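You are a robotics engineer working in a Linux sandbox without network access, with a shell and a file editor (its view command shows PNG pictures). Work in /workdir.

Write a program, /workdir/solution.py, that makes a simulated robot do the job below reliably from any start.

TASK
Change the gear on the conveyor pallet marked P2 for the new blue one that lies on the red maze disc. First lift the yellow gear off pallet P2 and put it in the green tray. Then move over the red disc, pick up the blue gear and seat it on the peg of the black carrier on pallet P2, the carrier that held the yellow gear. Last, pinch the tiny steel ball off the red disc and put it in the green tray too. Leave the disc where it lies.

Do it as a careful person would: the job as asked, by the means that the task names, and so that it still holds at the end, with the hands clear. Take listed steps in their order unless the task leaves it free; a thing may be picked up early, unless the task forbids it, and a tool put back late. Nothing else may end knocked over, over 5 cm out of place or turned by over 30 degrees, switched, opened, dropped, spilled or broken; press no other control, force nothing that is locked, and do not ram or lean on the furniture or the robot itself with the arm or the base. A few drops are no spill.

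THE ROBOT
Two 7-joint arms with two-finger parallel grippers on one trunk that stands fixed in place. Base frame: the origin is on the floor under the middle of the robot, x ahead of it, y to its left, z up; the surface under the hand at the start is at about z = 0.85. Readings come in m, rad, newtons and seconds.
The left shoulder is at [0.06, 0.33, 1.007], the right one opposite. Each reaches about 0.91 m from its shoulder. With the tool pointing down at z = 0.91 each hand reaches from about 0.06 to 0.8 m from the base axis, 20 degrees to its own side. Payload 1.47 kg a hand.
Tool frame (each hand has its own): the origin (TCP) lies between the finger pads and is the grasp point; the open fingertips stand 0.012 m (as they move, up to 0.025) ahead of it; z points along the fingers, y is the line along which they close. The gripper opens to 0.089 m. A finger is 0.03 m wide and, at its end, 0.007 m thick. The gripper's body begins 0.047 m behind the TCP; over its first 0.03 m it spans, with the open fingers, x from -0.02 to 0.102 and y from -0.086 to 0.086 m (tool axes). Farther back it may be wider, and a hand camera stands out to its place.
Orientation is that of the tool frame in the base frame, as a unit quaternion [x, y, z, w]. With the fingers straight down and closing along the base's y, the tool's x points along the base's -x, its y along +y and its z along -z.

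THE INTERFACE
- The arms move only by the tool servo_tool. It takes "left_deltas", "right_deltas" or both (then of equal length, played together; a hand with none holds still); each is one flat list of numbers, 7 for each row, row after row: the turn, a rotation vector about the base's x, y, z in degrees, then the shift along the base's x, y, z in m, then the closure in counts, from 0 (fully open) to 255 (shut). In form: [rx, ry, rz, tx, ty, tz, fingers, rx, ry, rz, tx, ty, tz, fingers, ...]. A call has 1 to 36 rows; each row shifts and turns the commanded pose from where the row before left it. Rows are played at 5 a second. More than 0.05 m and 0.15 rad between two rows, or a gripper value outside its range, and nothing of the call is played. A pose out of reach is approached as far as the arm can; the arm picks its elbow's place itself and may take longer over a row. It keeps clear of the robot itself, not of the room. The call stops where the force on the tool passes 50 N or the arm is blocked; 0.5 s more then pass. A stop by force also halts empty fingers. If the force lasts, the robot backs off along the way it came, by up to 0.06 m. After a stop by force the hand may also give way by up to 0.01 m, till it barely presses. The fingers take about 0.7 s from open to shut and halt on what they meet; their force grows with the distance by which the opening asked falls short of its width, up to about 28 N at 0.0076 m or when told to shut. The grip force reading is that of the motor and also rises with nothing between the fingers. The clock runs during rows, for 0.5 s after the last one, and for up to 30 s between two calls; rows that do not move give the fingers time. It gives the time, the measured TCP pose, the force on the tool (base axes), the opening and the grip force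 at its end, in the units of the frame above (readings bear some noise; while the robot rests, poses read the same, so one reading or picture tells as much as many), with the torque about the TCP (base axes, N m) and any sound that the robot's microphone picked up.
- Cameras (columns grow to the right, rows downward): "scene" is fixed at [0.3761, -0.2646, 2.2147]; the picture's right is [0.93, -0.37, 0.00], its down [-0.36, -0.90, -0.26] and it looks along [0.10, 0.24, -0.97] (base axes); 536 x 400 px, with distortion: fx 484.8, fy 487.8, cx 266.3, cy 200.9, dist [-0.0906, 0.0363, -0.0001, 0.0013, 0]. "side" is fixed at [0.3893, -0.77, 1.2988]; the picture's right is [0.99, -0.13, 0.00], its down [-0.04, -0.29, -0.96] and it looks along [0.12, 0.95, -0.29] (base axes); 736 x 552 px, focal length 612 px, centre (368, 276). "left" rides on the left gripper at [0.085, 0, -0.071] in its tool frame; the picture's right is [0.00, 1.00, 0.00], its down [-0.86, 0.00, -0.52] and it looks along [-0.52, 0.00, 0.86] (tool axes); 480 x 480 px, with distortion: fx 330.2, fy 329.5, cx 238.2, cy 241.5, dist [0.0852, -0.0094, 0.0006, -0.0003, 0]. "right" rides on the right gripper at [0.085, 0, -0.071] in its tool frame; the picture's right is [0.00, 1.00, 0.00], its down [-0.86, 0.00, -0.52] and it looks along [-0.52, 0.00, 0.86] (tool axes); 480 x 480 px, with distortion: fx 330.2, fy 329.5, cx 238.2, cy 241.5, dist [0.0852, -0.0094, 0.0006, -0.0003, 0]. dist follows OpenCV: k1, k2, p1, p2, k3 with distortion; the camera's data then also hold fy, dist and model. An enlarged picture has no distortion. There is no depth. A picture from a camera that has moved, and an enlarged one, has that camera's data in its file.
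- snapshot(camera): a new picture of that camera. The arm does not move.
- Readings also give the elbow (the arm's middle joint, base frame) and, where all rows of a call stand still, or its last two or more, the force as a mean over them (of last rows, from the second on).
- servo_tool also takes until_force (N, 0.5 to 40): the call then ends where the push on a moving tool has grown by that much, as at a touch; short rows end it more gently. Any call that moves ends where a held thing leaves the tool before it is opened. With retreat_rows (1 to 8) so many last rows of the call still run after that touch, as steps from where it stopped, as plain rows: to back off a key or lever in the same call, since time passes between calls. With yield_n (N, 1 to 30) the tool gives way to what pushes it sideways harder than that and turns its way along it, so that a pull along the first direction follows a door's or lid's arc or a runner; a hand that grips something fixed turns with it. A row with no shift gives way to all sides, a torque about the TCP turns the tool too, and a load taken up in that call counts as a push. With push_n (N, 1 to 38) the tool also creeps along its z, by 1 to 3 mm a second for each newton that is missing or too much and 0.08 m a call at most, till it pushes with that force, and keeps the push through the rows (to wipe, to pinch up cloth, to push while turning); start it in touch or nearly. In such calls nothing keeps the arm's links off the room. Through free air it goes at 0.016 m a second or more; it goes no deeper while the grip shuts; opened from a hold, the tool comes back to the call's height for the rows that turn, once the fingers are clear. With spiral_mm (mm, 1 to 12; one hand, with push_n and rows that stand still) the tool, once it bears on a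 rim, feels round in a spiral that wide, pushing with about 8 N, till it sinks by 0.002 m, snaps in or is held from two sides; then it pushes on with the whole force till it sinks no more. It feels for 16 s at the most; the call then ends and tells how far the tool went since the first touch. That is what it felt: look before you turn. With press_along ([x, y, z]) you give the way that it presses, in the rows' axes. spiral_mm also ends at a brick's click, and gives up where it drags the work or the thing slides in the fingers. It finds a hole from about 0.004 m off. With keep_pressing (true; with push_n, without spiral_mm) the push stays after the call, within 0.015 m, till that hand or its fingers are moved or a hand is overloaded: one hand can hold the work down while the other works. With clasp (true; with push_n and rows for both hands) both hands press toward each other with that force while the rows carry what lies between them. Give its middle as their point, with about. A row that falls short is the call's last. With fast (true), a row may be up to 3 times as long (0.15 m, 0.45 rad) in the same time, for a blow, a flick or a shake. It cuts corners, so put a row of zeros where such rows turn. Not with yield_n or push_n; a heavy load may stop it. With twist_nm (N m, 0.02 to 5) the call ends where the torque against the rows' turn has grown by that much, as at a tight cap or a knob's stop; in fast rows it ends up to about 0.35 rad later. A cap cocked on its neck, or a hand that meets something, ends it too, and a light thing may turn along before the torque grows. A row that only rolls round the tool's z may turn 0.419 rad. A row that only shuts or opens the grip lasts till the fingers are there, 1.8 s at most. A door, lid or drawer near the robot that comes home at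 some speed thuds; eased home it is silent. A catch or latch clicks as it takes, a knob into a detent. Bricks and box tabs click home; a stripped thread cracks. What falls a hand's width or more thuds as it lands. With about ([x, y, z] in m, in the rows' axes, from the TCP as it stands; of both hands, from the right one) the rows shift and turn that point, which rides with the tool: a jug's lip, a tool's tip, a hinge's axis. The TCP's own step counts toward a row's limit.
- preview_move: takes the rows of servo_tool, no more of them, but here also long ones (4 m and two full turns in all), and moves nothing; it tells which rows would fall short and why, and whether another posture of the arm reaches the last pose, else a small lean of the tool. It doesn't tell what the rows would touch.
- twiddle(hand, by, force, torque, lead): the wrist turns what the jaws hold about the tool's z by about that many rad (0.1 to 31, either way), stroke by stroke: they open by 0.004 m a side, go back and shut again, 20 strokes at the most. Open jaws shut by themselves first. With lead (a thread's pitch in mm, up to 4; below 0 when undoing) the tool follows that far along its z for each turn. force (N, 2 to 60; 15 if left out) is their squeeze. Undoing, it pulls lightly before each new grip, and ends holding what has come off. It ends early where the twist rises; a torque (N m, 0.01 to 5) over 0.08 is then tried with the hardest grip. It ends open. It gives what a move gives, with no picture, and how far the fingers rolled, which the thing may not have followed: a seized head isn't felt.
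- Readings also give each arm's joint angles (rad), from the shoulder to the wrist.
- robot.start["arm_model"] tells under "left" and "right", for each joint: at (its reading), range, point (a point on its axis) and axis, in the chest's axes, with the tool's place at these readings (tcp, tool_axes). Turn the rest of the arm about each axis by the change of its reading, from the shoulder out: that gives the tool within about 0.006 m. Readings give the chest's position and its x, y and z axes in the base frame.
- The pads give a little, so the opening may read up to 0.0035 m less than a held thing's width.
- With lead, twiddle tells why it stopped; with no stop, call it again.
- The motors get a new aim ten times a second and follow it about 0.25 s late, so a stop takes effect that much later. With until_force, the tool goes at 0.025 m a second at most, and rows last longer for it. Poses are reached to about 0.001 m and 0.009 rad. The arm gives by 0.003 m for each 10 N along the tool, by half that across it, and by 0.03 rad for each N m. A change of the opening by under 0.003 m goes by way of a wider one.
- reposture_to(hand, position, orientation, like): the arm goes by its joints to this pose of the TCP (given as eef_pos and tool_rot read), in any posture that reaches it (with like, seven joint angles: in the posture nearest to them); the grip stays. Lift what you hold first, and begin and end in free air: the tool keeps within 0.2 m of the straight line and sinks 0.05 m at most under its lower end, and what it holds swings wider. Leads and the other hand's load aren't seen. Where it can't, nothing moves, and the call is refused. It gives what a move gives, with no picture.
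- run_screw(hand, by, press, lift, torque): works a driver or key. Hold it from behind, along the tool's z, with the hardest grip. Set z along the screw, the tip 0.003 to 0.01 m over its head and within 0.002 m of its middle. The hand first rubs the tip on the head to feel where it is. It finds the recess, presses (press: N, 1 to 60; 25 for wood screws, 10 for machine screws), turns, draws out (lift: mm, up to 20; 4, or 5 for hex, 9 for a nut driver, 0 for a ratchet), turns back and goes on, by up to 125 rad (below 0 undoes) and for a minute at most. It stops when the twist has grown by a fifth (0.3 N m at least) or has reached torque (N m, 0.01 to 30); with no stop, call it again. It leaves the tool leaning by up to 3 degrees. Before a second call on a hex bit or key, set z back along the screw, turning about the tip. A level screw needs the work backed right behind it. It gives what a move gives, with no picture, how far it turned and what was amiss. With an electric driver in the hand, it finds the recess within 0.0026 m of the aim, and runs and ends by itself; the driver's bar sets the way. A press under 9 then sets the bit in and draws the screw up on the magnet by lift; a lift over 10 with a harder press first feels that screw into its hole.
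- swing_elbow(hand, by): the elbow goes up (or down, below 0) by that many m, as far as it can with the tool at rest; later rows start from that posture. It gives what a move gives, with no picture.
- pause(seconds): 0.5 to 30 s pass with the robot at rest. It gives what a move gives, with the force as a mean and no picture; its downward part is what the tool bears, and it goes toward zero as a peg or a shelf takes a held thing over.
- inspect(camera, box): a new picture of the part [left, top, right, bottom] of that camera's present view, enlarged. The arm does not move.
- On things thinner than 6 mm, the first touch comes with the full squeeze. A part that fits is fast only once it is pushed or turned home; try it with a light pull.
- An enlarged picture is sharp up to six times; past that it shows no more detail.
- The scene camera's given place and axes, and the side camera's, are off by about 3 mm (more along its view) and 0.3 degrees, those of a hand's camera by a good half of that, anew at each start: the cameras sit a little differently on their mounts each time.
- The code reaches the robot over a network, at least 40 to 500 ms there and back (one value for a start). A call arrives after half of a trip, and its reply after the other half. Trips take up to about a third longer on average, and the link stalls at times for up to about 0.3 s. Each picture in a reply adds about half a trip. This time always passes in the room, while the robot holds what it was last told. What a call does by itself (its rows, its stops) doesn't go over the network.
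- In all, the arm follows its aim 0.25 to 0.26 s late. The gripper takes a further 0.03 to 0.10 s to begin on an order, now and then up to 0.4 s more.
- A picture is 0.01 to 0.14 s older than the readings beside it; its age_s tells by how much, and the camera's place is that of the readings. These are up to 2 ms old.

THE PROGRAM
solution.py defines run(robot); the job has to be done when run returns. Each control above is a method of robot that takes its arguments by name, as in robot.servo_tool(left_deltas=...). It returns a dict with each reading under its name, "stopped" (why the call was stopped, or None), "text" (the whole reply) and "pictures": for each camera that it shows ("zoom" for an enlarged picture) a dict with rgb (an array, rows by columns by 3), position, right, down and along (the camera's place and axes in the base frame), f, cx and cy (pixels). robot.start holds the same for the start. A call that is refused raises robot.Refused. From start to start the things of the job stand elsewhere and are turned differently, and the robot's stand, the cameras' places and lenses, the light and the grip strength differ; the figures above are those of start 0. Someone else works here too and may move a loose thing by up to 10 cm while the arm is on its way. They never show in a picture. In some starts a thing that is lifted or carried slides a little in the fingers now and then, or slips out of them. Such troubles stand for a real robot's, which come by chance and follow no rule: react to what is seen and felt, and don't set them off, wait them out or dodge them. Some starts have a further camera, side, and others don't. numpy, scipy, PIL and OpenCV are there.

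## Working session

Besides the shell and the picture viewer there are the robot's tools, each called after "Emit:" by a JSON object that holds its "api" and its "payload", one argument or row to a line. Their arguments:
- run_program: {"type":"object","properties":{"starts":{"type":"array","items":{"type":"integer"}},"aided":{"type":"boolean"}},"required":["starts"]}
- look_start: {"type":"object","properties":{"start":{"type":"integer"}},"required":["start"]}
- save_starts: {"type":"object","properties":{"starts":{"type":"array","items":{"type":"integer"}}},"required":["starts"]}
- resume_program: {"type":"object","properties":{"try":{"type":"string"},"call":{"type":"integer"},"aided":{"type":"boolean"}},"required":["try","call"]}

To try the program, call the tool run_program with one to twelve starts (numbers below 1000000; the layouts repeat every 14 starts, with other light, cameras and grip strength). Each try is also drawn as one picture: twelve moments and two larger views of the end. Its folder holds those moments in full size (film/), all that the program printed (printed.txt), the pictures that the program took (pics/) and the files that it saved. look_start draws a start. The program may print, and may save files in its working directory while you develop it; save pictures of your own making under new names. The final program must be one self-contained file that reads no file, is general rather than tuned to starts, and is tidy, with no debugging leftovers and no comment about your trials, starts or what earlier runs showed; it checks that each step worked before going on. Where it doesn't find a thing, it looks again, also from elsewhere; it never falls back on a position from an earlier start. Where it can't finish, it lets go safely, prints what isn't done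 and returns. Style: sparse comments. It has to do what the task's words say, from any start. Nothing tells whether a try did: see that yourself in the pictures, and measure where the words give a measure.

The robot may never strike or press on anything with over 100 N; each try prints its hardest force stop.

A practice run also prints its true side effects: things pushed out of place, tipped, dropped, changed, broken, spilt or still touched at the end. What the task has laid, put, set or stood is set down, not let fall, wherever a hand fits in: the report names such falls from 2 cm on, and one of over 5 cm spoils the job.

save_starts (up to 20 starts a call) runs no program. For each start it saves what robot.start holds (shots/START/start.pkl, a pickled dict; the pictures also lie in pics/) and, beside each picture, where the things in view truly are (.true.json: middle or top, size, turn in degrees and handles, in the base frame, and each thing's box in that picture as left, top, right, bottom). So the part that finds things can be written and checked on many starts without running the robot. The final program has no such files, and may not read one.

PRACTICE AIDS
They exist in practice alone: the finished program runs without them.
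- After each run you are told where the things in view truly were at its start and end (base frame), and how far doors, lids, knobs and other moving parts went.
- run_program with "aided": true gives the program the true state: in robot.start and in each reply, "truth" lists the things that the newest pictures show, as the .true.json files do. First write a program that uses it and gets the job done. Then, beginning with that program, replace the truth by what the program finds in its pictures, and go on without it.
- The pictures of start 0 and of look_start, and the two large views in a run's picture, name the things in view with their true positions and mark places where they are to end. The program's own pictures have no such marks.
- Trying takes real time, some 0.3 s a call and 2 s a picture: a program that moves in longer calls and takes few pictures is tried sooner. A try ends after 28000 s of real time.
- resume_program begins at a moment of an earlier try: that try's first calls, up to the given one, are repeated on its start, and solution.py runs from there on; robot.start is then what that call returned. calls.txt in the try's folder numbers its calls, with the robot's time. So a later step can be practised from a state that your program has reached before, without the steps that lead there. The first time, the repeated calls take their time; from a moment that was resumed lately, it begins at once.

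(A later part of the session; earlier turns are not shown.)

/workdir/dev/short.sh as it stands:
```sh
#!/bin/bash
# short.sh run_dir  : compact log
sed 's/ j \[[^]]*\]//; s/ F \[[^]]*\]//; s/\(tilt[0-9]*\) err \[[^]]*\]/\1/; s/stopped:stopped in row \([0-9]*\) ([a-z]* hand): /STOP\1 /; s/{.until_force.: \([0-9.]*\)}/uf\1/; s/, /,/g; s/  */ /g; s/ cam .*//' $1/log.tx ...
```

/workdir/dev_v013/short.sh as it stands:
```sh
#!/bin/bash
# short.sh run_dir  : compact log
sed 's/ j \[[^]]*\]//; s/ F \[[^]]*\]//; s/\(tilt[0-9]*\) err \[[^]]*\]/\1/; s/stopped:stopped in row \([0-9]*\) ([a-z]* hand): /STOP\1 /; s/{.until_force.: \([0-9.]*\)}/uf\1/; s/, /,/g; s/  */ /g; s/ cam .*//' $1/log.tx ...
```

Emit:
{"api": "run_program", "payload": {
  "starts": [48,49,50,51,52,53,54,55,56,57,58,59],
  "aided": true
}}

```text
start 48: the program ran to its end; ended at 334 s after 154 calls; force stops 0; side effects: none; picture: runs/028_start48/film.png
truly, at the start (base frame, m): 9-tooth gear middle [0.783, -0.144, 1.026], turned -73.0 degrees; good tray top [0.539, 0.287, 0.854], turned 86.0 degrees; 12-tooth gear middle [0.51, -0.06, 0.892], turned -90.0 degrees; carrier top [0.782, -0.143, 1.008], turned -90.0 degrees; steel ball middle [0.576, -0.074, 0.878], turned 25.0 degrees; maze disc middle [0.49, -0.06, 0.862], turned -90.0 degrees; passed-parts tray middle [0.539, 0.287, 0.885], turned 86.0 degrees; inspection stop finger middle [0.757, -0.23, 0.983], slid to -0.0 (shut 0.0, open 0.042); gear carrier middle [0.782, -0.143, 1.015], turned -90.0 degrees; conveyor pallet middle [0.782, -0.143, 0.995], turned -90.0 degrees
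truly, at the end (base frame, m): 9-tooth gear middle [0.551, 0.278, 0.872], turned -20.0 degrees; good tray top [0.539, 0.287, 0.854], turned 86.0 degrees; 12-tooth gear middle [0.782, -0.142, 1.026], turned -50.0 degrees; carrier top [0.782, -0.143, 1.008], turned -90.0 degrees; steel ball middle [0.544, 0.343, 0.858], turned 165.0 degrees; start button middle [0.402, -0.607, 0.918], slid to -0.0 (shut 0.0, open 0.004); stop button middle [0.402, -0.663, 0.918], slid to -0.0 (shut 0.0, open 0.004); jog button middle [0.402, -0.719, 0.918], slid to -0.0 (shut 0.0, open 0.004); mode switch middle [0.478, -0.612, 0.924], turned to 0.0 degrees (shut 0.0, open 90.0); check button middle [0.402, -0.775, 0.918], slid to -0.0 (shut 0.0, open 0.004); loading stop switch middle [0.478, -0.678, 0.924], turned to 0.0 degrees (shut 0.0, open 90.0); inspection stop switch middle [0.478, -0.744, 0.924], turned to 0.0 degrees (shut 0.0, open 90.0)
truly, parts that move: inspection stop finger slides from 0 (shut) to 42 (open) mm: -0 at the start, -0 to -0 on the way, -0 at the end; start button slides from 0 (shut) to 4 (open) mm: -0 at the start, -0 to -0 on the way, -0 at the end; stop button slides from 0 (shut) to 4 (open) mm: -0 at the start, -0 to -0 on the way, -0 at the end; jog button slides from 0 (shut) to 4 (open) mm: -0 at the start, -0 to -0 on the way, -0 at the end; mode switch turns from 0 (shut) to 90 (open) degrees: 0 at the start, 0 to 0 on the way, 0 at the end; check button slides from 0 (shut) to 4 (open) mm: -0 at the start, -0 to -0 on the way, -0 at the end; loading stop switch turns from 0 (shut) to 90 (open) degrees: 0 at the start, 0 to 0 on the way, 0 at the end; inspection stop switch turns from 0 (shut) to 90 (open) degrees: 0 at the start, 0 to 0 on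 the way, 0 at the end
Setback: the right hand has no way in
Setback: the right hand has no way in
end 333.3 pictures 47

start 49: the program ran to its end; ended at 226 s after 109 calls; force stops 0; side effects: none; picture: runs/028_start49/film.png
truly, at the start (base frame, m): 9-tooth gear middle [0.783, -0.143, 1.026], turned -73.0 degrees; good tray top [0.424, 0.345, 0.854], turned 83.0 degrees; 12-tooth gear middle [0.51, -0.06, 0.892], turned -90.0 degrees; carrier top [0.782, -0.143, 1.008], turned -90.0 degrees; steel ball middle [0.435, -0.102, 0.878], turned 167.0 degrees; start button middle [0.402, -0.607, 0.918], slid to -0.0 (shut 0.0, open 0.004); mode switch middle [0.478, -0.612, 0.924], turned to 0.0 degrees (shut 0.0, open 90.0); stop button middle [0.402, -0.663, 0.918], slid to -0.0 (shut 0.0, open 0.004); loading stop switch middle [0.478, -0.678, 0.924], turned to 0.0 degrees (shut 0.0, open 90.0); jog button middle [0.402, -0.719, 0.918], slid to -0.0 (shut 0.0, open 0.004); inspection stop switch middle [0.478, -0.744, 0.924], turned to 0.0 degrees (shut 0.0, open 90.0); check button middle [0.402, -0.775, 0.918], slid to -0.0 (shut 0.0, open 0.004); ring light switch middle [0.478, -0.81, 0.924], turned to 0.0 degrees (shut 0.0, open 90.0); speed dial middle [0.562, -0.832, 0.924], turned to 90.0 degrees (shut 0.0, open 180.0); emergency stop middle [0.425, -0.915, 0.946], slid to 0.0 (shut 0.0, open 0.009); passed-parts tray middle [0.424, 0.345, 0.885], turned 83.0 degrees
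truly, at the end (base frame, m): 9-tooth gear middle [0.436, 0.353, 0.872], turned -10.0 degrees; good tray top [0.424, 0.345, 0.854], turned 83.0 degrees; 12-tooth gear middle [0.783, -0.143, 1.026], turned -100.0 degrees; carrier top [0.783, -0.143, 1.008], turned -90.0 degrees; steel ball middle [0.419, 0.29, 0.858], turned -63.0 degrees; start button middle [0.402, -0.607, 0.918], slid to -0.0 (shut 0.0, open 0.004); stop button middle [0.402, -0.663, 0.918], slid to -0.0 (shut 0.0, open 0.004); mode switch middle [0.478, -0.612, 0.924], turned to 0.0 degrees (shut 0.0, open 90.0); loading stop switch middle [0.478, -0.678, 0.924], turned to 0.0 degrees (shut 0.0, open 90.0); inspection stop switch middle [0.478, -0.744, 0.924], turned to 0.0 degrees (shut 0.0, open 90.0)
truly, parts that move: start button slides from 0 (shut) to 4 (open) mm: -0 at the start, -0 to -0 on the way, -0 at the end; mode switch turns from 0 (shut) to 90 (open) degrees: 0 at the start, 0 to 0 on the way, 0 at the end; stop button slides from 0 (shut) to 4 (open) mm: -0 at the start, -0 to -0 on the way, -0 at the end; loading stop switch turns from 0 (shut) to 90 (open) degrees: 0 at the start, 0 to 0 on the way, 0 at the end; jog button slides from 0 (shut) to 4 (open) mm: -0 at the start, -0 to -0 on the way, -0 at the end; inspection stop switch turns from 0 (shut) to 90 (open) degrees: 0 at the start, 0 to 0 on the way, 0 at the end; check button slides from 0 (shut) to 4 (open) mm: -0 at the start, -0 to -0 on the way, -0 at the end; ring light switch turns from 0 (shut) to 90 (open) degrees: 0 at the start, 0 to 0 on the way, 0 at the end
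end 225.2 pictures 35

start 50: the program ran to its end; ended at 195 s after 92 calls; force stops 0; side effects: none; picture: runs/028_start50/film.png
truly, at the start (base frame, m): 9-tooth gear middle [0.583, -0.194, 1.026], turned -73.0 degrees; good tray top [0.249, 0.232, 0.854], turned 143.0 degrees; 12-tooth gear middle [0.31, -0.11, 0.892], turned -90.0 degrees; carrier top [0.582, -0.193, 1.008], turned -90.0 degrees; mode switch middle [0.278, -0.662, 0.924], turned to 0.0 degrees (shut 0.0, open 90.0); loading stop switch middle [0.278, -0.728, 0.924], turned to 0.0 degrees (shut 0.0, open 90.0); start button middle [0.202, -0.657, 0.918], slid to -0.0 (shut 0.0, open 0.004); stop button middle [0.202, -0.713, 0.918], slid to -0.0 (shut 0.0, open 0.004); inspection stop switch middle [0.278, -0.794, 0.924], turned to 0.0 degrees (shut 0.0, open 90.0); conveyor pallet middle [0.583, 0.167, 0.995], turned -90.0 degrees; jog button middle [0.202, -0.769, 0.918], slid to -0.0 (shut 0.0, open 0.004); ring light switch middle [0.278, -0.86, 0.924], turned to 0.0 degrees (shut 0.0, open 90.0); check button middle [0.202, -0.825, 0.918], slid to -0.0 (shut 0.0, open 0.004); passed-parts tray middle [0.249, 0.232, 0.885], turned 143.0 degrees; reset button middle [0.202, -0.881, 0.918], slid to -0.0 (shut 0.0, open 0.004); maze disc middle [0.29, -0.11, 0.862], turned -90.0 degrees
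truly, at the end (base frame, m): 9-tooth gear middle [0.263, 0.234, 0.872], turned -100.0 degrees; good tray top [0.249, 0.232, 0.854], turned 143.0 degrees; 12-tooth gear middle [0.583, -0.193, 1.026], turned -90.0 degrees; carrier top [0.583, -0.193, 1.008], turned -90.0 degrees; steel ball middle [0.206, 0.265, 0.858], turned 141.0 degrees; start button middle [0.202, -0.657, 0.918], slid to -0.0 (shut 0.0, open 0.004); mode switch middle [0.278, -0.662, 0.924], turned to 0.0 degrees (shut 0.0, open 90.0); stop button middle [0.202, -0.713, 0.918], slid to -0.0 (shut 0.0, open 0.004); loading stop switch middle [0.278, -0.728, 0.924], turned to 0.0 degrees (shut 0.0, open 90.0); jog button middle [0.202, -0.769, 0.918], slid to -0.0 (shut 0.0, open 0.004); inspection stop switch middle [0.278, -0.794, 0.924], turned to 0.0 degrees (shut 0.0, open 90.0); 10-tooth gear middle [0.21, 0.75, 0.868], turned 90.0 degrees; check button middle [0.202, -0.825, 0.918], slid to -0.0 (shut 0.0, open 0.004); 14-tooth gear middle [0.325, 0.755, 0.868], turned 85.0 degrees; ring light switch middle [0.278, -0.86, 0.924], turned to 0.0 degrees (shut 0.0, open 90.0); reset button middle [0.202, -0.881, 0.918], slid to -0.0 (shut 0.0, open 0.004)
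truly, parts that move: mode switch turns from 0 (shut) to 90 (open) degrees: 0 at the start, 0 to 0 on the way, 0 at the end; loading stop switch turns from 0 (shut) to 90 (open) degrees: 0 at the start, 0 to 0 on the way, 0 at the end; start button slides from 0 (shut) to 4 (open) mm: -0 at the start, -0 to -0 on the way, -0 at the end; stop button slides from 0 (shut) to 4 (open) mm: -0 at the start, -0 to -0 on the way, -0 at the end; inspection stop switch turns from 0 (shut) to 90 (open) degrees: 0 at the start, 0 to 0 on the way, 0 at the end; jog button slides from 0 (shut) to 4 (open) mm: -0 at the start, -0 to -0 on the way, -0 at the end; ring light switch turns from 0 (shut) to 90 (open) degrees: 0 at the start, 0 to 0 on the way, 0 at the end; check button slides from 0 (shut) to 4 (open) mm: -0 at the start, -0 to -0 on the way, -0 at the end
end 194.5 pictures 32

start 51: the program ran to its end; ended at 200 s after 89 calls; force stops 0; side effects: none; picture: runs/028_start51/film.png
truly, at the start (base frame, m): 9-tooth gear middle [0.583, -0.193, 1.026], turned -73.0 degrees; good tray top [0.242, 0.245, 0.854], turned 151.0 degrees; 12-tooth gear middle [0.31, -0.11, 0.892], turned -90.0 degrees; carrier top [0.582, -0.193, 1.008], turned -90.0 degrees; steel ball middle [0.26, -0.167, 0.878], turned 130.0 degrees; gear carrier middle [0.582, -0.193, 1.015], turned -90.0 degrees; conveyor pallet middle [0.582, -0.193, 0.995], turned -90.0 degrees; conveyor pallet middle [0.582, 0.167, 0.995], turned -90.0 degrees; maze disc middle [0.29, -0.11, 0.862], turned -90.0 degrees; passed-parts tray middle [0.242, 0.245, 0.885], turned 151.0 degrees
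truly, at the end (base frame, m): 9-tooth gear middle [0.259, 0.248, 0.872], turned -90.0 degrees; good tray top [0.242, 0.245, 0.854], turned 151.0 degrees; 12-tooth gear middle [0.582, -0.192, 1.026], turned -90.0 degrees; carrier top [0.582, -0.193, 1.008], turned -90.0 degrees; steel ball middle [0.197, 0.273, 0.858], turned 171.0 degrees; start button middle [0.202, -0.657, 0.918], slid to -0.0 (shut 0.0, open 0.004); mode switch middle [0.278, -0.662, 0.924], turned to 0.0 degrees (shut 0.0, open 90.0); stop button middle [0.202, -0.713, 0.918], slid to -0.0 (shut 0.0, open 0.004); loading stop switch middle [0.278, -0.728, 0.924], turned to 0.0 degrees (shut 0.0, open 90.0); jog button middle [0.202, -0.769, 0.918], slid to -0.0 (shut 0.0, open 0.004); inspection stop switch middle [0.278, -0.794, 0.924], turned to 0.0 degrees (shut 0.0, open 90.0); 10-tooth gear middle [0.21, 0.75, 0.868], turned 90.0 degrees; check button middle [0.202, -0.825, 0.918], slid to -0.0 (shut 0.0, open 0.004); 14-tooth gear middle [0.325, 0.755, 0.868], turned 85.0 degrees; speed dial middle [0.362, -0.882, 0.924], turned to 90.0 degrees (shut 0.0, open 180.0)
truly, parts that move: start button slides from 0 (shut) to 4 (open) mm: -0 at the start, -0 to -0 on the way, -0 at the end; mode switch turns from 0 (shut) to 90 (open) degrees: 0 at the start, 0 to 0 on the way, 0 at the end; stop button slides from 0 (shut) to 4 (open) mm: -0 at the start, -0 to -0 on the way, -0 at the end; loading stop switch turns from 0 (shut) to 90 (open) degrees: 0 at the start, 0 to 0 on the way, 0 at the end; jog button slides from 0 (shut) to 4 (open) mm: -0 at the start, -0 to -0 on the way, -0 at the end; inspection stop switch turns from 0 (shut) to 90 (open) degrees: 0 at the start, 0 to 0 on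 the way, 0 at the end; check button slides from 0 (shut) to 4 (open) mm: -0 at the start, -0 to -0 on the way, -0 at the end; ring light switch turns from 0 (shut) to 90 (open) degrees: 0 at the start, 0 to 0 on the way, 0 at the end
end 199.9 pictures 30

start 52: the program ran to its end; ended at 289 s after 112 calls; force stops 0; side effects: none; picture: runs/028_start52/film.png
truly, at the start (base frame, m): 9-tooth gear middle [0.733, -0.143, 1.026], turned -73.0 degrees; good tray top [0.513, 0.426, 0.854], turned 115.0 degrees; 12-tooth gear middle [0.46, -0.06, 0.892], turned -90.0 degrees; carrier top [0.732, -0.143, 1.008], turned -90.0 degrees; steel ball middle [0.427, 0.029, 0.878], turned 71.0 degrees; mode switch middle [0.428, -0.612, 0.924], turned to 0.0 degrees (shut 0.0, open 90.0); start button middle [0.352, -0.607, 0.918], slid to -0.0 (shut 0.0, open 0.004); loading stop switch middle [0.428, -0.678, 0.924], turned to 0.0 degrees (shut 0.0, open 90.0); stop button middle [0.352, -0.663, 0.918], slid to -0.0 (shut 0.0, open 0.004); jog button middle [0.352, -0.719, 0.918], slid to -0.0 (shut 0.0, open 0.004); inspection stop switch middle [0.428, -0.744, 0.924], turned to 0.0 degrees (shut 0.0, open 90.0); check button middle [0.352, -0.775, 0.918], slid to -0.0 (shut 0.0, open 0.004); ring light switch middle [0.428, -0.81, 0.924], turned to 0.0 degrees (shut 0.0, open 90.0); reset button middle [0.352, -0.831, 0.918], slid to -0.0 (shut 0.0, open 0.004); speed dial middle [0.512, -0.832, 0.924], turned to 90.0 degrees (shut 0.0, open 180.0)
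truly, at the end (base frame, m): 9-tooth gear middle [0.519, 0.44, 0.872], turned 0.0 degrees; good tray top [0.513, 0.426, 0.854], turned 115.0 degrees; 12-tooth gear middle [0.734, -0.142, 1.026], turned -70.0 degrees; carrier top [0.733, -0.143, 1.008], turned -90.0 degrees; steel ball middle [0.536, 0.375, 0.858], turned 51.0 degrees; start button middle [0.352, -0.607, 0.918], slid to -0.0 (shut 0.0, open 0.004); stop button middle [0.352, -0.663, 0.918], slid to -0.0 (shut 0.0, open 0.004); jog button middle [0.352, -0.719, 0.918], slid to -0.0 (shut 0.0, open 0.004); mode switch middle [0.428, -0.612, 0.924], turned to 0.0 degrees (shut 0.0, open 90.0); loading stop switch middle [0.428, -0.678, 0.924], turned to 0.0 degrees (shut 0.0, open 90.0); check button middle [0.352, -0.775, 0.918], slid to -0.0 (shut 0.0, open 0.004); inspection stop switch middle [0.428, -0.744, 0.924], turned to 0.0 degrees (shut 0.0, open 90.0); reset button middle [0.352, -0.831, 0.918], slid to -0.0 (shut 0.0, open 0.004); ring light switch middle [0.428, -0.81, 0.924], turned to 0.0 degrees (shut 0.0, open 90.0); 10-tooth gear middle [0.36, 0.8, 0.868], turned 90.0 degrees
truly, parts that move: mode switch turns from 0 (shut) to 90 (open) degrees: 0 at the start, 0 to 0 on the way, 0 at the end; start button slides from 0 (shut) to 4 (open) mm: -0 at the start, -0 to -0 on the way, -0 at the end; loading stop switch turns from 0 (shut) to 90 (open) degrees: 0 at the start, 0 to 0 on the way, 0 at the end; stop button slides from 0 (shut) to 4 (open) mm: -0 at the start, -0 to -0 on the way, -0 at the end; jog button slides from 0 (shut) to 4 (open) mm: -0 at the start, -0 to -0 on the way, -0 at the end; inspection stop switch turns from 0 (shut) to 90 (open) degrees: 0 at the start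, 0 to 0 on the way, 0 at the end; check button slides from 0 (shut) to 4 (open) mm: -0 at the start, -0 to -0 on the way, -0 at the end; ring light switch turns from 0 (shut) to 90 (open) degrees: 0 at the start, 0 to 0 on the way, 0 at the end
end 287.5 pictures 36

start 53: the program ran to its end; ended at 190 s after 88 calls; force stops 0; side effects: none; picture: runs/028_start53/film.png
truly, at the start (base frame, m): 9-tooth gear middle [0.733, -0.144, 1.026], turned -73.0 degrees; good tray top [0.47, 0.267, 0.854], turned -6.0 degrees; 12-tooth gear middle [0.46, -0.06, 0.892], turned -90.0 degrees; carrier top [0.732, -0.143, 1.008], turned -90.0 degrees; steel ball middle [0.38, -0.003, 0.878], turned -132.0 degrees; mode switch middle [0.428, -0.612, 0.924], turned to 0.0 degrees (shut 0.0, open 90.0); start button middle [0.352, -0.607, 0.918], slid to -0.0 (shut 0.0, open 0.004); stop button middle [0.352, -0.663, 0.918], slid to -0.0 (shut 0.0, open 0.004); loading stop switch middle [0.428, -0.678, 0.924], turned to 0.0 degrees (shut 0.0, open 90.0); jog button middle [0.352, -0.719, 0.918], slid to -0.0 (shut 0.0, open 0.004); inspection stop switch middle [0.428, -0.744, 0.924], turned to 0.0 degrees (shut 0.0, open 90.0); check button middle [0.352, -0.775, 0.918], slid to -0.0 (shut 0.0, open 0.004); ring light switch middle [0.428, -0.81, 0.924], turned to 0.0 degrees (shut 0.0, open 90.0); reset button middle [0.352, -0.831, 0.918], slid to -0.0 (shut 0.0, open 0.004); speed dial middle [0.512, -0.832, 0.924], turned to 90.0 degrees (shut 0.0, open 180.0); passed-parts tray middle [0.47, 0.267, 0.885], turned -6.0 degrees
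truly, at the end (base frame, m): 9-tooth gear middle [0.479, 0.277, 0.872], turned -50.0 degrees; good tray top [0.47, 0.267, 0.854], turned -6.0 degrees; 12-tooth gear middle [0.731, -0.143, 1.026], turned -70.0 degrees; carrier top [0.733, -0.143, 1.008], turned -90.0 degrees; steel ball middle [0.416, 0.272, 0.858], turned -82.0 degrees; start button middle [0.352, -0.607, 0.918], slid to -0.0 (shut 0.0, open 0.004); stop button middle [0.352, -0.663, 0.918], slid to -0.0 (shut 0.0, open 0.004); jog button middle [0.352, -0.719, 0.918], slid to -0.0 (shut 0.0, open 0.004); mode switch middle [0.428, -0.612, 0.924], turned to 0.0 degrees (shut 0.0, open 90.0); loading stop switch middle [0.428, -0.678, 0.924], turned to 0.0 degrees (shut 0.0, open 90.0); check button middle [0.352, -0.775, 0.918], slid to -0.0 (shut 0.0, open 0.004); inspection stop switch middle [0.428, -0.744, 0.924], turned to 0.0 degrees (shut 0.0, open 90.0); reset button middle [0.352, -0.831, 0.918], slid to -0.0 (shut 0.0, open 0.004); ring light switch middle [0.428, -0.81, 0.924], turned to 0.0 degrees (shut 0.0, open 90.0); 10-tooth gear middle [0.36, 0.8, 0.868], turned 90.0 degrees
truly, parts that move: mode switch turns from 0 (shut) to 90 (open) degrees: 0 at the start, 0 to 0 on the way, 0 at the end; start button slides from 0 (shut) to 4 (open) mm: -0 at the start, -0 to -0 on the way, -0 at the end; stop button slides from 0 (shut) to 4 (open) mm: -0 at the start, -0 to -0 on the way, -0 at the end; loading stop switch turns from 0 (shut) to 90 (open) degrees: 0 at the start, 0 to 0 on the way, 0 at the end; jog button slides from 0 (shut) to 4 (open) mm: -0 at the start, -0 to -0 on the way, -0 at the end; inspection stop switch turns from 0 (shut) to 90 (open) degrees: 0 at the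 start, 0 to 0 on the way, 0 at the end; check button slides from 0 (shut) to 4 (open) mm: -0 at the start, -0 to -0 on the way, -0 at the end; ring light switch turns from 0 (shut) to 90 (open) degrees: 0 at the start, 0 to 0 on the way, 0 at the end
end 189.2 pictures 30

start 54: the program ran to its end; ended at 184 s after 89 calls; force stops 0; side effects: none; picture: runs/028_start54/film.png
truly, at the start (base frame, m): 9-tooth gear middle [0.683, -0.143, 1.026], turned -73.0 degrees; good tray top [0.395, 0.304, 0.854], turned -9.0 degrees; 12-tooth gear middle [0.41, -0.06, 0.892], turned -90.0 degrees; carrier top [0.682, -0.143, 1.008], turned -90.0 degrees; steel ball middle [0.475, -0.086, 0.878], turned -161.0 degrees; mode switch middle [0.378, -0.612, 0.924], turned to 0.0 degrees (shut 0.0, open 90.0); start button middle [0.302, -0.607, 0.918], slid to -0.0 (shut 0.0, open 0.004); loading stop switch middle [0.378, -0.678, 0.924], turned to 0.0 degrees (shut 0.0, open 90.0); stop button middle [0.302, -0.663, 0.918], slid to -0.0 (shut 0.0, open 0.004); inspection stop switch middle [0.378, -0.744, 0.924], turned to 0.0 degrees (shut 0.0, open 90.0); jog button middle [0.302, -0.719, 0.918], slid to -0.0 (shut 0.0, open 0.004); check button middle [0.302, -0.775, 0.918], slid to -0.0 (shut 0.0, open 0.004); ring light switch middle [0.378, -0.81, 0.924], turned to 0.0 degrees (shut 0.0, open 90.0); passed-parts tray middle [0.395, 0.304, 0.885], turned -9.0 degrees; speed dial middle [0.462, -0.832, 0.924], turned to 90.0 degrees (shut 0.0, open 180.0); reset button middle [0.302, -0.831, 0.918], slid to -0.0 (shut 0.0, open 0.004)
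truly, at the end (base frame, m): 9-tooth gear middle [0.406, 0.313, 0.872], turned -50.0 degrees; good tray top [0.395, 0.303, 0.854], turned -9.0 degrees; 12-tooth gear middle [0.682, -0.142, 1.026], turned -120.0 degrees; carrier top [0.683, -0.143, 1.008], turned -90.0 degrees; steel ball middle [0.339, 0.313, 0.858], turned -121.0 degrees; start button middle [0.302, -0.607, 0.918], slid to -0.0 (shut 0.0, open 0.004); stop button middle [0.302, -0.663, 0.918], slid to -0.0 (shut 0.0, open 0.004); mode switch middle [0.378, -0.612, 0.924], turned to 0.0 degrees (shut 0.0, open 90.0); jog button middle [0.302, -0.719, 0.918], slid to -0.0 (shut 0.0, open 0.004); loading stop switch middle [0.378, -0.678, 0.924], turned to 0.0 degrees (shut 0.0, open 90.0); check button middle [0.302, -0.775, 0.918], slid to -0.0 (shut 0.0, open 0.004); inspection stop switch middle [0.378, -0.744, 0.924], turned to 0.0 degrees (shut 0.0, open 90.0); reset button middle [0.302, -0.831, 0.918], slid to -0.0 (shut 0.0, open 0.004); ring light switch middle [0.378, -0.81, 0.924], turned to 0.0 degrees (shut 0.0, open 90.0); 10-tooth gear middle [0.31, 0.8, 0.868], turned 90.0 degrees; emergency stop middle [0.325, -0.915, 0.946], slid to 0.0 (shut 0.0, open 0.009)
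truly, parts that move: mode switch turns from 0 (shut) to 90 (open) degrees: 0 at the start, 0 to 0 on the way, 0 at the end; start button slides from 0 (shut) to 4 (open) mm: -0 at the start, -0 to -0 on the way, -0 at the end; loading stop switch turns from 0 (shut) to 90 (open) degrees: 0 at the start, 0 to 0 on the way, 0 at the end; stop button slides from 0 (shut) to 4 (open) mm: -0 at the start, -0 to -0 on the way, -0 at the end; inspection stop switch turns from 0 (shut) to 90 (open) degrees: 0 at the start, 0 to 0 on the way, 0 at the end; jog button slides from 0 (shut) to 4 (open) mm: -0 at the start, -0 to -0 on the way, -0 at the end; check button slides from 0 (shut) to 4 (open) mm: -0 at the start, -0 to -0 on the way, -0 at the end; ring light switch turns from 0 (shut) to 90 (open) degrees: 0 at the start, 0 to 0 on the way, 0 at the end
end 181.7 pictures 31

start 55: the program ran to its end; ended at 202 s after 93 calls; force stops 0; side effects: none; picture: runs/028_start55/film.png
truly, at the start (base frame, m): 9-tooth gear middle [0.683, -0.143, 1.026], turned -73.0 degrees; good tray top [0.414, 0.268, 0.854], turned -78.0 degrees; 12-tooth gear middle [0.41, -0.06, 0.892], turned -90.0 degrees; carrier top [0.682, -0.143, 1.008], turned -90.0 degrees; steel ball middle [0.339, -0.036, 0.878], turned 39.0 degrees; mode switch middle [0.378, -0.612, 0.924], turned to 0.0 degrees (shut 0.0, open 90.0); loading stop switch middle [0.378, -0.678, 0.924], turned to 0.0 degrees (shut 0.0, open 90.0); inspection stop switch middle [0.378, -0.744, 0.924], turned to 0.0 degrees (shut 0.0, open 90.0); stop button middle [0.302, -0.663, 0.918], slid to -0.0 (shut 0.0, open 0.004); start button middle [0.302, -0.607, 0.918], slid to -0.0 (shut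 0.0, open 0.004); speed dial middle [0.462, -0.832, 0.924], turned to 90.0 degrees (shut 0.0, open 180.0); ring light switch middle [0.378, -0.81, 0.924], turned to 0.0 degrees (shut 0.0, open 90.0); jog button middle [0.302, -0.719, 0.918], slid to -0.0 (shut 0.0, open 0.004); check button middle [0.302, -0.775, 0.918], slid to -0.0 (shut 0.0, open 0.004); reset button middle [0.302, -0.831, 0.918], slid to -0.0 (shut 0.0, open 0.004); passed-parts tray middle [0.414, 0.268, 0.885], turned -78.0 degrees
truly, at the end (base frame, m): 9-tooth gear middle [0.422, 0.277, 0.872], turned -80.0 degrees; good tray top [0.414, 0.268, 0.854], turned -78.0 degrees; 12-tooth gear middle [0.68, -0.143, 1.026], turned -90.0 degrees; carrier top [0.681, -0.143, 1.008], turned -90.0 degrees; steel ball middle [0.426, 0.212, 0.858], turned 9.0 degrees; start button middle [0.302, -0.607, 0.918], slid to -0.0 (shut 0.0, open 0.004); stop button middle [0.302, -0.663, 0.918], slid to -0.0 (shut 0.0, open 0.004); mode switch middle [0.378, -0.612, 0.924], turned to 0.0 degrees (shut 0.0, open 90.0); jog button middle [0.302, -0.719, 0.918], slid to -0.0 (shut 0.0, open 0.004); loading stop switch middle [0.378, -0.678, 0.924], turned to 0.0 degrees (shut 0.0, open 90.0); check button middle [0.302, -0.775, 0.918], slid to -0.0 (shut 0.0, open 0.004); inspection stop switch middle [0.378, -0.744, 0.924], turned to 0.0 degrees (shut 0.0, open 90.0); reset button middle [0.302, -0.831, 0.918], slid to -0.0 (shut 0.0, open 0.004); ring light switch middle [0.378, -0.81, 0.924], turned to 0.0 degrees (shut 0.0, open 90.0); 10-tooth gear middle [0.31, 0.8, 0.868], turned 90.0 degrees; emergency stop middle [0.325, -0.915, 0.946], slid to 0.0 (shut 0.0, open 0.009)
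truly, parts that move: mode switch turns from 0 (shut) to 90 (open) degrees: 0 at the start, 0 to 0 on the way, 0 at the end; loading stop switch turns from 0 (shut) to 90 (open) degrees: 0 at the start, 0 to 0 on the way, 0 at the end; inspection stop switch turns from 0 (shut) to 90 (open) degrees: 0 at the start, 0 to 0 on the way, 0 at the end; stop button slides from 0 (shut) to 4 (open) mm: -0 at the start, -0 to -0 on the way, -0 at the end; start button slides from 0 (shut) to 4 (open) mm: -0 at the start, -0 to -0 on the way, -0 at the end; speed dial turns from 0 (shut) to 180 (open) degrees: 90 at the start, 90 to 90 on the way, 90 at the end; ring light switch turns from 0 (shut) to 90 (open) degrees: 0 at the start, 0 to 0 on the way, 0 at the end; jog button slides from 0 (shut) to 4 (open) mm: -0 at the start, -0 to -0 on the way, -0 at the end
end 201.6 pictures 31

start 56: the program ran to its end; ended at 168 s after 90 calls; force stops 0; side effects: none; picture: runs/028_start56/film.png
truly, at the start (base frame, m): 9-tooth gear middle [0.733, -0.144, 1.026], turned -73.0 degrees; good tray top [0.511, 0.196, 0.854], turned 179.0 degrees; 12-tooth gear middle [0.46, -0.06, 0.892], turned -90.0 degrees; carrier top [0.732, -0.143, 1.008], turned -90.0 degrees; steel ball middle [0.402, -0.098, 0.878], turned -125.0 degrees; maze disc middle [0.44, -0.06, 0.862], turned -90.0 degrees; passed-parts tray middle [0.511, 0.196, 0.885], turned 179.0 degrees; gear carrier middle [0.732, -0.143, 1.015], turned -90.0 degrees; conveyor pallet middle [0.732, -0.143, 0.995], turned -90.0 degrees; conveyor pallet middle [0.733, 0.217, 0.995], turned -90.0 degrees
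truly, at the end (base frame, m): 9-tooth gear middle [0.512, 0.206, 0.872], turned -50.0 degrees; good tray top [0.511, 0.196, 0.854], turned 179.0 degrees; 12-tooth gear middle [0.731, -0.144, 1.026], turned -70.0 degrees; carrier top [0.732, -0.144, 1.008], turned -90.0 degrees; steel ball middle [0.449, 0.198, 0.858], turned -75.0 degrees; start button middle [0.352, -0.607, 0.918], slid to -0.0 (shut 0.0, open 0.004); stop button middle [0.352, -0.663, 0.918], slid to -0.0 (shut 0.0, open 0.004); jog button middle [0.352, -0.719, 0.918], slid to -0.0 (shut 0.0, open 0.004); mode switch middle [0.428, -0.612, 0.924], turned to 0.0 degrees (shut 0.0, open 90.0); loading stop switch middle [0.428, -0.678, 0.924], turned to 0.0 degrees (shut 0.0, open 90.0); check button middle [0.352, -0.775, 0.918], slid to -0.0 (shut 0.0, open 0.004); inspection stop switch middle [0.428, -0.744, 0.924], turned to 0.0 degrees (shut 0.0, open 90.0); reset button middle [0.352, -0.831, 0.918], slid to -0.0 (shut 0.0, open 0.004); ring light switch middle [0.428, -0.81, 0.924], turned to 0.0 degrees (shut 0.0, open 90.0)
truly, parts that move: start button slides from 0 (shut) to 4 (open) mm: -0 at the start, -0 to -0 on the way, -0 at the end; stop button slides from 0 (shut) to 4 (open) mm: -0 at the start, -0 to -0 on the way, -0 at the end; jog button slides from 0 (shut) to 4 (open) mm: -0 at the start, -0 to -0 on the way, -0 at the end; mode switch turns from 0 (shut) to 90 (open) degrees: 0 at the start, 0 to 0 on the way, 0 at the end; loading stop switch turns from 0 (shut) to 90 (open) degrees: 0 at the start, 0 to 0 on the way, 0 at the end; check button slides from 0 (shut) to 4 (open) mm: -0 at the start, -0 to -0 on the way, -0 at the end; inspection stop switch turns from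 0 (shut) to 90 (open) degrees: 0 at the start, 0 to 0 on the way, 0 at the end; reset button slides from 0 (shut) to 4 (open) mm: -0 at the start, -0 to -0 on the way, -0 at the end
end 167.5 pictures 30

start 57: the program ran to its end; ended at 190 s after 91 calls; force stops 0; side effects: none; picture: runs/028_start57/film.png
truly, at the start (base frame, m): 9-tooth gear middle [0.733, -0.194, 1.026], turned -73.0 degrees; good tray top [0.536, 0.146, 0.854], turned 18.0 degrees; 12-tooth gear middle [0.46, -0.11, 0.892], turned -90.0 degrees; carrier top [0.732, -0.193, 1.008], turned -90.0 degrees; steel ball middle [0.38, -0.087, 0.878], turned 42.0 degrees; start button middle [0.352, -0.657, 0.918], slid to -0.0 (shut 0.0, open 0.004); mode switch middle [0.428, -0.662, 0.924], turned to 0.0 degrees (shut 0.0, open 90.0); stop button middle [0.352, -0.713, 0.918], slid to -0.0 (shut 0.0, open 0.004); loading stop switch middle [0.428, -0.728, 0.924], turned to 0.0 degrees (shut 0.0, open 90.0); jog button middle [0.352, -0.769, 0.918], slid to -0.0 (shut 0.0, open 0.004); inspection stop switch middle [0.428, -0.794, 0.924], turned to 0.0 degrees (shut 0.0, open 90.0); check button middle [0.352, -0.825, 0.918], slid to -0.0 (shut 0.0, open 0.004); ring light switch middle [0.428, -0.86, 0.924], turned to 0.0 degrees (shut 0.0, open 90.0); reset button middle [0.352, -0.881, 0.918], slid to -0.0 (shut 0.0, open 0.004); passed-parts tray middle [0.536, 0.146, 0.885], turned 18.0 degrees; speed dial middle [0.512, -0.882, 0.924], turned to 90.0 degrees (shut 0.0, open 180.0)
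truly, at the end (base frame, m): 9-tooth gear middle [0.542, 0.157, 0.872], turned -20.0 degrees; good tray top [0.536, 0.146, 0.854], turned 18.0 degrees; 12-tooth gear middle [0.732, -0.193, 1.026], turned -70.0 degrees; carrier top [0.732, -0.193, 1.008], turned -90.0 degrees; steel ball middle [0.482, 0.128, 0.858], turned 23.0 degrees; start button middle [0.352, -0.657, 0.918], slid to -0.0 (shut 0.0, open 0.004); stop button middle [0.352, -0.713, 0.918], slid to -0.0 (shut 0.0, open 0.004); mode switch middle [0.428, -0.662, 0.924], turned to 0.0 degrees (shut 0.0, open 90.0); jog button middle [0.352, -0.769, 0.918], slid to -0.0 (shut 0.0, open 0.004); loading stop switch middle [0.428, -0.728, 0.924], turned to 0.0 degrees (shut 0.0, open 90.0); check button middle [0.352, -0.825, 0.918], slid to -0.0 (shut 0.0, open 0.004); 10-tooth gear middle [0.36, 0.75, 0.868], turned 90.0 degrees; inspection stop switch middle [0.428, -0.794, 0.924], turned to 0.0 degrees (shut 0.0, open 90.0); reset button middle [0.352, -0.881, 0.918], slid to -0.0 (shut 0.0, open 0.004)
truly, parts that move: start button slides from 0 (shut) to 4 (open) mm: -0 at the start, -0 to -0 on the way, -0 at the end; mode switch turns from 0 (shut) to 90 (open) degrees: 0 at the start, 0 to 0 on the way, 0 at the end; stop button slides from 0 (shut) to 4 (open) mm: -0 at the start, -0 to -0 on the way, -0 at the end; loading stop switch turns from 0 (shut) to 90 (open) degrees: 0 at the start, 0 to 0 on the way, 0 at the end; jog button slides from 0 (shut) to 4 (open) mm: -0 at the start, -0 to -0 on the way, -0 at the end; inspection stop switch turns from 0 (shut) to 90 (open) degrees: 0 at the start, 0 to 0 on the way, 0 at the end; check button slides from 0 (shut) to 4 (open) mm: -0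 at the start, -0 to -0 on the way, -0 at the end; ring light switch turns from 0 (shut) to 90 (open) degrees: 0 at the start, 0 to 0 on the way, 0 at the end
end 189.9 pictures 31

start 58: the program ran to its end; ended at 222 s after 111 calls; force stops 0; side effects: none; picture: runs/028_start58/film.png
truly, at the start (base frame, m): 9-tooth gear middle [0.733, -0.144, 1.026], turned -73.0 degrees; good tray top [0.486, 0.235, 0.854], turned -30.0 degrees; 12-tooth gear middle [0.46, -0.06, 0.892], turned -90.0 degrees; carrier top [0.732, -0.143, 1.008], turned -90.0 degrees; steel ball middle [0.447, -0.115, 0.878], turned -112.0 degrees; maze disc middle [0.44, -0.06, 0.862], turned -90.0 degrees; passed-parts tray middle [0.486, 0.235, 0.885], turned -30.0 degrees; inspection stop finger middle [0.707, -0.23, 0.983], slid to -0.0 (shut 0.0, open 0.042); gear carrier middle [0.732, -0.143, 1.015], turned -90.0 degrees; conveyor pallet middle [0.732, -0.143, 0.995], turned -90.0 degrees; loading stop finger middle [0.707, 0.13, 0.983], slid to -0.0 (shut 0.0, open 0.042); conveyor pallet middle [0.733, 0.217, 0.995], turned -90.0 degrees
truly, at the end (base frame, m): 9-tooth gear middle [0.495, 0.228, 0.872], turned -60.0 degrees; good tray top [0.486, 0.235, 0.854], turned -30.0 degrees; 12-tooth gear middle [0.733, -0.144, 1.026], turned -70.0 degrees; carrier top [0.732, -0.143, 1.008], turned -90.0 degrees; steel ball middle [0.438, 0.263, 0.858], turned -91.0 degrees; start button middle [0.352, -0.607, 0.918], slid to -0.0 (shut 0.0, open 0.004); 10-tooth gear middle [0.36, 0.8, 0.868], turned 90.0 degrees
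truly, parts that move: inspection stop finger slides from 0 (shut) to 42 (open) mm: -0 at the start, -0 to -0 on the way, -0 at the end; loading stop finger slides from 0 (shut) to 42 (open) mm: -0 at the start, -0 to -0 on the way, -0 at the end; right bend wheel turns from 0 (shut) to 360 (open) degrees: 0 at the start, 0 to 0 on the way, 0 at the end; start button slides from 0 (shut) to 4 (open) mm: -0 at the start, -0 to -0 on the way, -0 at the end
Setback: the right hand has no way in
end 221.6 pictures 36

start 59: the program ran to its end; ended at 313 s after 142 calls; force stops 0; side effects: none; picture: runs/028_start59/film.png
truly, at the start (base frame, m): 9-tooth gear middle [0.783, -0.094, 1.026], turned -73.0 degrees; good tray top [0.471, 0.461, 0.854], turned 110.0 degrees; 12-tooth gear middle [0.51, -0.01, 0.892], turned -90.0 degrees; carrier top [0.782, -0.093, 1.008], turned -90.0 degrees; steel ball middle [0.449, 0.063, 0.878], turned -54.0 degrees; start button middle [0.402, -0.557, 0.918], slid to -0.0 (shut 0.0, open 0.004); mode switch middle [0.478, -0.562, 0.924], turned to 0.0 degrees (shut 0.0, open 90.0); stop button middle [0.402, -0.613, 0.918], slid to -0.0 (shut 0.0, open 0.004); loading stop switch middle [0.478, -0.628, 0.924], turned to 0.0 degrees (shut 0.0, open 90.0); jog button middle [0.402, -0.669, 0.918], slid to -0.0 (shut 0.0, open 0.004); inspection stop switch middle [0.478, -0.694, 0.924], turned to 0.0 degrees (shut 0.0, open 90.0); passed-parts tray middle [0.471, 0.461, 0.885], turned 110.0 degrees; check button middle [0.402, -0.725, 0.918], slid to -0.0 (shut 0.0, open 0.004); ring light switch middle [0.478, -0.76, 0.924], turned to 0.0 degrees (shut 0.0, open 90.0); reset button middle [0.402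, -0.781, 0.918], slid to -0.0 (shut 0.0, open 0.004); speed dial middle [0.562, -0.782, 0.924], turned to 90.0 degrees (shut 0.0, open 180.0)
truly, at the end (base frame, m): 9-tooth gear middle [0.478, 0.471, 0.872], turned -50.0 degrees; good tray top [0.471, 0.461, 0.854], turned 110.0 degrees; 12-tooth gear middle [0.782, -0.093, 1.026], turned -130.0 degrees; carrier top [0.783, -0.093, 1.008], turned -90.0 degrees; steel ball middle [0.492, 0.401, 0.858], turned -94.0 degrees; start button middle [0.402, -0.557, 0.918], slid to -0.0 (shut 0.0, open 0.004); stop button middle [0.402, -0.613, 0.918], slid to -0.0 (shut 0.0, open 0.004); jog button middle [0.402, -0.669, 0.918], slid to -0.0 (shut 0.0, open 0.004); check button middle [0.402, -0.725, 0.918], slid to -0.0 (shut 0.0, open 0.004); mode switch middle [0.478, -0.562, 0.924], turned to 0.0 degrees (shut 0.0, open 90.0); loading stop switch middle [0.478, -0.628, 0.924], turned to 0.0 degrees (shut 0.0, open 90.0); reset button middle [0.402, -0.781, 0.918], slid to -0.0 (shut 0.0, open 0.004); inspection stop switch middle [0.478, -0.694, 0.924], turned to 0.0 degrees (shut 0.0, open 90.0); ring light switch middle [0.478, -0.76, 0.924], turned to 0.0 degrees (shut 0.0, open 90.0); passed-parts tray middle [0.471, 0.461, 0.885], turned 110.0 degrees; emergency stop middle [0.425, -0.865, 0.946], slid to 0.0 (shut 0.0, open 0.009)
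truly, parts that move: start button slides from 0 (shut) to 4 (open) mm: -0 at the start, -0 to -0 on the way, -0 at the end; mode switch turns from 0 (shut) to 90 (open) degrees: 0 at the start, 0 to 0 on the way, 0 at the end; stop button slides from 0 (shut) to 4 (open) mm: -0 at the start, -0 to -0 on the way, -0 at the end; loading stop switch turns from 0 (shut) to 90 (open) degrees: 0 at the start, 0 to 0 on the way, 0 at the end; jog button slides from 0 (shut) to 4 (open) mm: -0 at the start, -0 to -0 on the way, -0 at the end; inspection stop switch turns from 0 (shut) to 90 (open) degrees: 0 at the start, 0 to 0 on the way, 0 at the end; check button slides from 0 (shut) to 4 (open) mm: -0 at the start, -0 to -0 on the way, -0 at the end; ring light switch turns from 0 (shut) to 90 (open) degrees: 0 at the start, 0 to 0 on the way, 0 at the end
Setback: the left hand does not see the yellow gear under it
Setback: the right hand has no way in
end 312.1 pictures 45
```

```bash
cd /workdir; for s in 48 58 59; do echo == $s; dev/short.sh runs/028_start$s | grep -B12 -A8 TROUBLE; done | cut -c1-150
```

```text
== 48
 #53 t136.1 l 28r [0.1994,0.5801,1.2091] az60 tilt0 w 0.0888 
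 #54 t141.7 r 24r [0.5107,-0.0611,0.9654] az45 tilt30 w 0.0887 
 see blue gear True [0.512,-0.058,0.894] err [2.0,1.6,2.3] yaw 90 lean 0.0 sup 0.77 0.6s
 #56 t144.3 r 3r [0.5121,-0.059,0.9551] az45 tilt30 w 0.0887 uf6
 #57 t145.7 r 3r [0.5122,-0.0578,0.9443] az45 tilt30 w 0.0887 uf6
 see blue gear True [0.512,-0.058,0.894] err [1.6,1.6,2.1] yaw 120 lean 0.0 sup 0.83 0.2s
 #59 t147.6 r 1r [0.5118,-0.0582,0.9442] az45 tilt30 w 0.0829 
 #60 t150.4 r 10r [0.5122,-0.0576,0.9052] az45 tilt30 w 0.0829 uf6
 #61 t152.2 r 1r [0.5122,-0.0576,0.905] az45 tilt30 w 0.0668 
 truth 12-tooth gear [0.509,-0.061,0.907] tilt 24
 #62 t154.4 r 7r [0.512,-0.0582,0.9348] az45 tilt30 w 0.0676 uf20
 load [0.511,-0.059,0.909] err [1.9,1.8,2.3] hold [-14.0,-0.0,21.4] tilt 5.7
TROUBLE the right hand has no way in
 truth 12-tooth gear [0.528,-0.242,0.907] tilt 2
 #64 t160.6 r 12r [0.5428,-0.2415,0.9312] az4 tilt6 w 0.0668 
 load [0.531,-0.242,0.909] err [3.9,0.4,1.6] hold [-14.0,-0.0,21.4] tilt 5.7
 truth 12-tooth gear [0.529,-0.239,0.893] tilt 2
 #66 t167.2 r 4r [0.5444,-0.2388,0.9173] az4 tilt6 w 0.0668 uf6
 truth 12-tooth gear [0.528,-0.24,0.882] tilt 2
 #67 t168.6 r 3r [0.5434,-0.2401,0.9066] az4 tilt6 w 0.0668 uf6
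 truth 12-tooth gear [0.529,-0.24,0.869] tilt 2
--
PLAN blue gear ('right',30,None) 0.0s
 #76 t184.6 r 7r [0.5321,-0.2399,0.9394] az-26 tilt30 w 0.0887 
 see blue gear True [0.531,-0.241,0.869] err [1.8,-0.1,1.4] yaw 108 lean 0.0 sup 0.82 0.3s
 #78 t186.8 r 3r [0.5296,-0.2406,0.9304] az-27 tilt30 w 0.0887 uf6
 #79 t188.2 r 3r [0.5311,-0.2416,0.9186] az-27 tilt30 w 0.0887 uf6
 see blue gear True [0.531,-0.241,0.87] err [2.0,-0.0,1.8] yaw 138 lean 0.0 sup 0.80 0.2s
 #81 t190.0 r 1r [0.5312,-0.2416,0.919] az-27 tilt30 w 0.0837 
 #82 t192.8 r 10r [0.5316,-0.2399,0.8817] az-27 tilt30 w 0.0837 uf6
 #83 t194.9 r 1r [0.5317,-0.2399,0.882] az-26 tilt30 w 0.0668 
 truth 12-tooth gear [0.53,-0.24,0.883] tilt 24
 #84 t197.1 r 7r [0.531,-0.2405,0.9116] az-27 tilt30 w 0.0668 uf20
 load [0.531,-0.24,0.885] err [2.5,-0.3,2.4] hold [-12.8,-0.4,22.9] tilt 5.1
TROUBLE the right hand has no way in
 truth 12-tooth gear [0.489,-0.359,0.907] tilt 1
 #86 t202.8 r 8r [0.5027,-0.36,0.9332] az-5 tilt5 w 0.0668 
 load [0.492,-0.359,0.909] err [3.0,0.3,2.2] hold [-12.9,-0.4,23.0] tilt 6.2
 truth 12-tooth gear [0.49,-0.358,0.893] tilt 0
 #88 t208.9 r 4r [0.5037,-0.3595,0.9191] az-6 tilt6 w 0.0668 uf6
 truth 12-tooth gear [0.49,-0.359,0.882] tilt 0
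 #89 t210.3 r 3r [0.5036,-0.3606,0.9082] az-6 tilt6 w 0.0668 uf6
 truth 12-tooth gear [0.491,-0.358,0.869] tilt 0
== 58
PLAN blue gear ('right',30,None) 0.1s
 #33 t84.5 r 4r [0.4623,-0.0579,0.9658] az15 tilt30 w 0.0888 
 see blue gear True [0.462,-0.06,0.894] err [2.0,0.1,1.9] yaw 180 lean 0.0 sup 0.80 0.6s
 #35 t86.8 r 3r [0.4613,-0.0606,0.9553] az15 tilt30 w 0.0888 uf6
 #36 t88.2 r 3r [0.4619,-0.0587,0.9445] az15 tilt30 w 0.0888 uf6
 see blue gear True [0.462,-0.06,0.893] err [1.5,0.5,1.4] yaw -150 lean 0.0 sup 0.82 0.2s
 #38 t90.0 r 1r [0.4618,-0.0589,0.9444] az15 tilt30 w 0.0829 
 #39 t92.8 r 10r [0.462,-0.0605,0.9051] az15 tilt30 w 0.0829 uf6
 #40 t94.7 r 1r [0.462,-0.0606,0.9055] az15 tilt30 w 0.0669 
 truth 12-tooth gear [0.46,-0.061,0.913] tilt 13
 #41 t96.9 r 7r [0.4619,-0.0599,0.9351] az15 tilt30 w 0.0669 uf20
 load [0.461,-0.06,0.914] err [1.4,0.9,1.0] hold [-11.0,0.0,18.0] tilt 17.1
TROUBLE the right hand has no way in
 truth 12-tooth gear [0.48,-0.278,0.908] tilt 0
 #43 t101.2 r 12r [0.4875,-0.2775,0.9291] az4 tilt17 w 0.0669 
 load [0.482,-0.278,0.908] err [1.8,0.2,0.5] hold [-11.4,0.3,18.1] tilt 16.7
 truth 12-tooth gear [0.484,-0.278,0.895] tilt 0
 #45 t103.5 r 4r [0.4906,-0.2778,0.9154] az4 tilt17 w 0.0669 uf6
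 truth 12-tooth gear [0.483,-0.278,0.883] tilt 1
 #46 t104.9 r 3r [0.4902,-0.2779,0.9044] az5 tilt16 w 0.0669 uf6
 truth 12-tooth gear [0.483,-0.278,0.869] tilt 1
== 59
 truth 9-tooth gear [0.533,0.26,0.869] tilt 1
 #27 t69.2 r 12r [0.5323,0.2598,0.8889] az50 tilt37 w 0.0826 uf3.5 STOP9 the force on the tool changed
 #28 t70.4 r 1r [0.5323,0.2598,0.8888] az50 tilt37 w 0.0889 
 #29 t72.8 r 8r [0.5322,0.2601,0.9252] az50 tilt37 w 0.0889 uf20
 #30 t74.7 r 5r [0.5038,0.224,0.9847] az51 tilt28 w 0.0889 
 see yellow gear True [0.532,0.259,0.868] err [-0.6,-0.7,0.2] yaw 100 lean 0.0 sup 0.98 0.1s
PLAN yellow gear ('left',12,None) 1.0s
 #32 t84.3 r 36r [0.2195,-0.5811,1.2009] az-57 tilt1 w 0.0889 
 #33 t85.5 r 2r [0.2007,-0.5794,1.2074] az-59 tilt0 w 0.0889 
 truth 9-tooth gear [0.441,0.252,0.868] tilt 0
 #34 t90.3 l 20r [0.5324,0.2596,0.931] az-10 tilt12 w 0.0887 
 see yellow gear False 9.3s
TROUBLE the left hand does not see the yellow gear under it
 #36 t101.8 l 4r [0.487,0.2661,0.9851] az-9 tilt28 w 0.0887 
 see yellow gear True [0.44,0.253,0.868] err [-1.0,0.5,0.0] yaw 56 lean 0.0 sup 0.91 1.1s
PLAN yellow gear ('left',12,None) 1.4s
 #38 t107.0 l 7r [0.4408,0.2523,0.9317] az26 tilt12 w 0.0887 
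 see yellow gear True [0.441,0.253,0.868] err [0.4,0.7,-0.0] yaw 96 lean 0.0 sup 0.89 0.2s
 #40 t109.1 l 3r [0.4407,0.2527,0.9217] az26 tilt12 w 0.0887 uf6
 #41 t110.5 l 3r [0.4421,0.2524,0.9107] az26 tilt12 w 0.0887 uf6
 see yellow gear True [0.441,0.252,0.868] err [0.1,0.5,0.3] yaw 96 lean 0.0 sup 0.87 0.3s
--
 #64 t168.2 r 3r [0.5097,-0.011,0.9432] az75 tilt38 w 0.0889 uf6
 see blue gear True [0.51,-0.01,0.892] err [-0.0,-0.2,0.4] yaw 90 lean 0.0 sup 0.86 0.2s
 #66 t170.0 r 1r [0.5096,-0.0111,0.943] az75 tilt38 w 0.0827 
 #67 t172.8 r 10r [0.5092,-0.0105,0.9033] az75 tilt38 w 0.0827 uf6
 #68 t174.7 r 1r [0.5092,-0.0105,0.9037] az75 tilt38 w 0.0669 
 truth 12-tooth gear [0.51,-0.009,0.922] tilt 0
 #69 t176.9 r 7r [0.5096,-0.0097,0.9339] az75 tilt38 w 0.0669 uf20
 load [0.51,-0.009,0.922] err [-0.1,-0.1,0.0] hold [-6.8,0.1,9.7] tilt 38.2
 truth 12-tooth gear [0.743,-0.119,1.067] tilt 13
 #71 t181.8 r 17r [0.7446,-0.1184,1.0877] az35 tilt38 w 0.0669 
 load [0.743,-0.119,1.068] err [-0.2,-0.4,0.5] hold [-14.1,-0.3,14.6] tilt 25.1
 see carrier True [0.782,-0.093,1.005] err [-0.6,0.4,-0.2] yaw -90 lean 0.0 sup 0.63 0.7s
TROUBLE the right hand has no way in
 truth 12-tooth gear [0.487,0.251,0.91] tilt 1
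 #73 t189.5 r 26r [0.4911,0.2559,0.9296] az55 tilt25 w 0.0669 
 load [0.487,0.25,0.91] err [0.1,0.4,-0.3] hold [-14.6,-0.0,15.1] tilt 25.1
 truth 12-tooth gear [0.487,0.249,0.894] tilt 1
 #75 t191.8 r 4r [0.4904,0.2547,0.9136] az55 tilt25 w 0.0669 uf6
 truth 12-tooth gear [0.488,0.252,0.885] tilt 0
 #76 t193.2 r 3r [0.4914,0.2573,0.9042] az55 tilt25 w 0.0669 uf6
 truth 12-tooth gear [0.488,0.251,0.869] tilt 0
```

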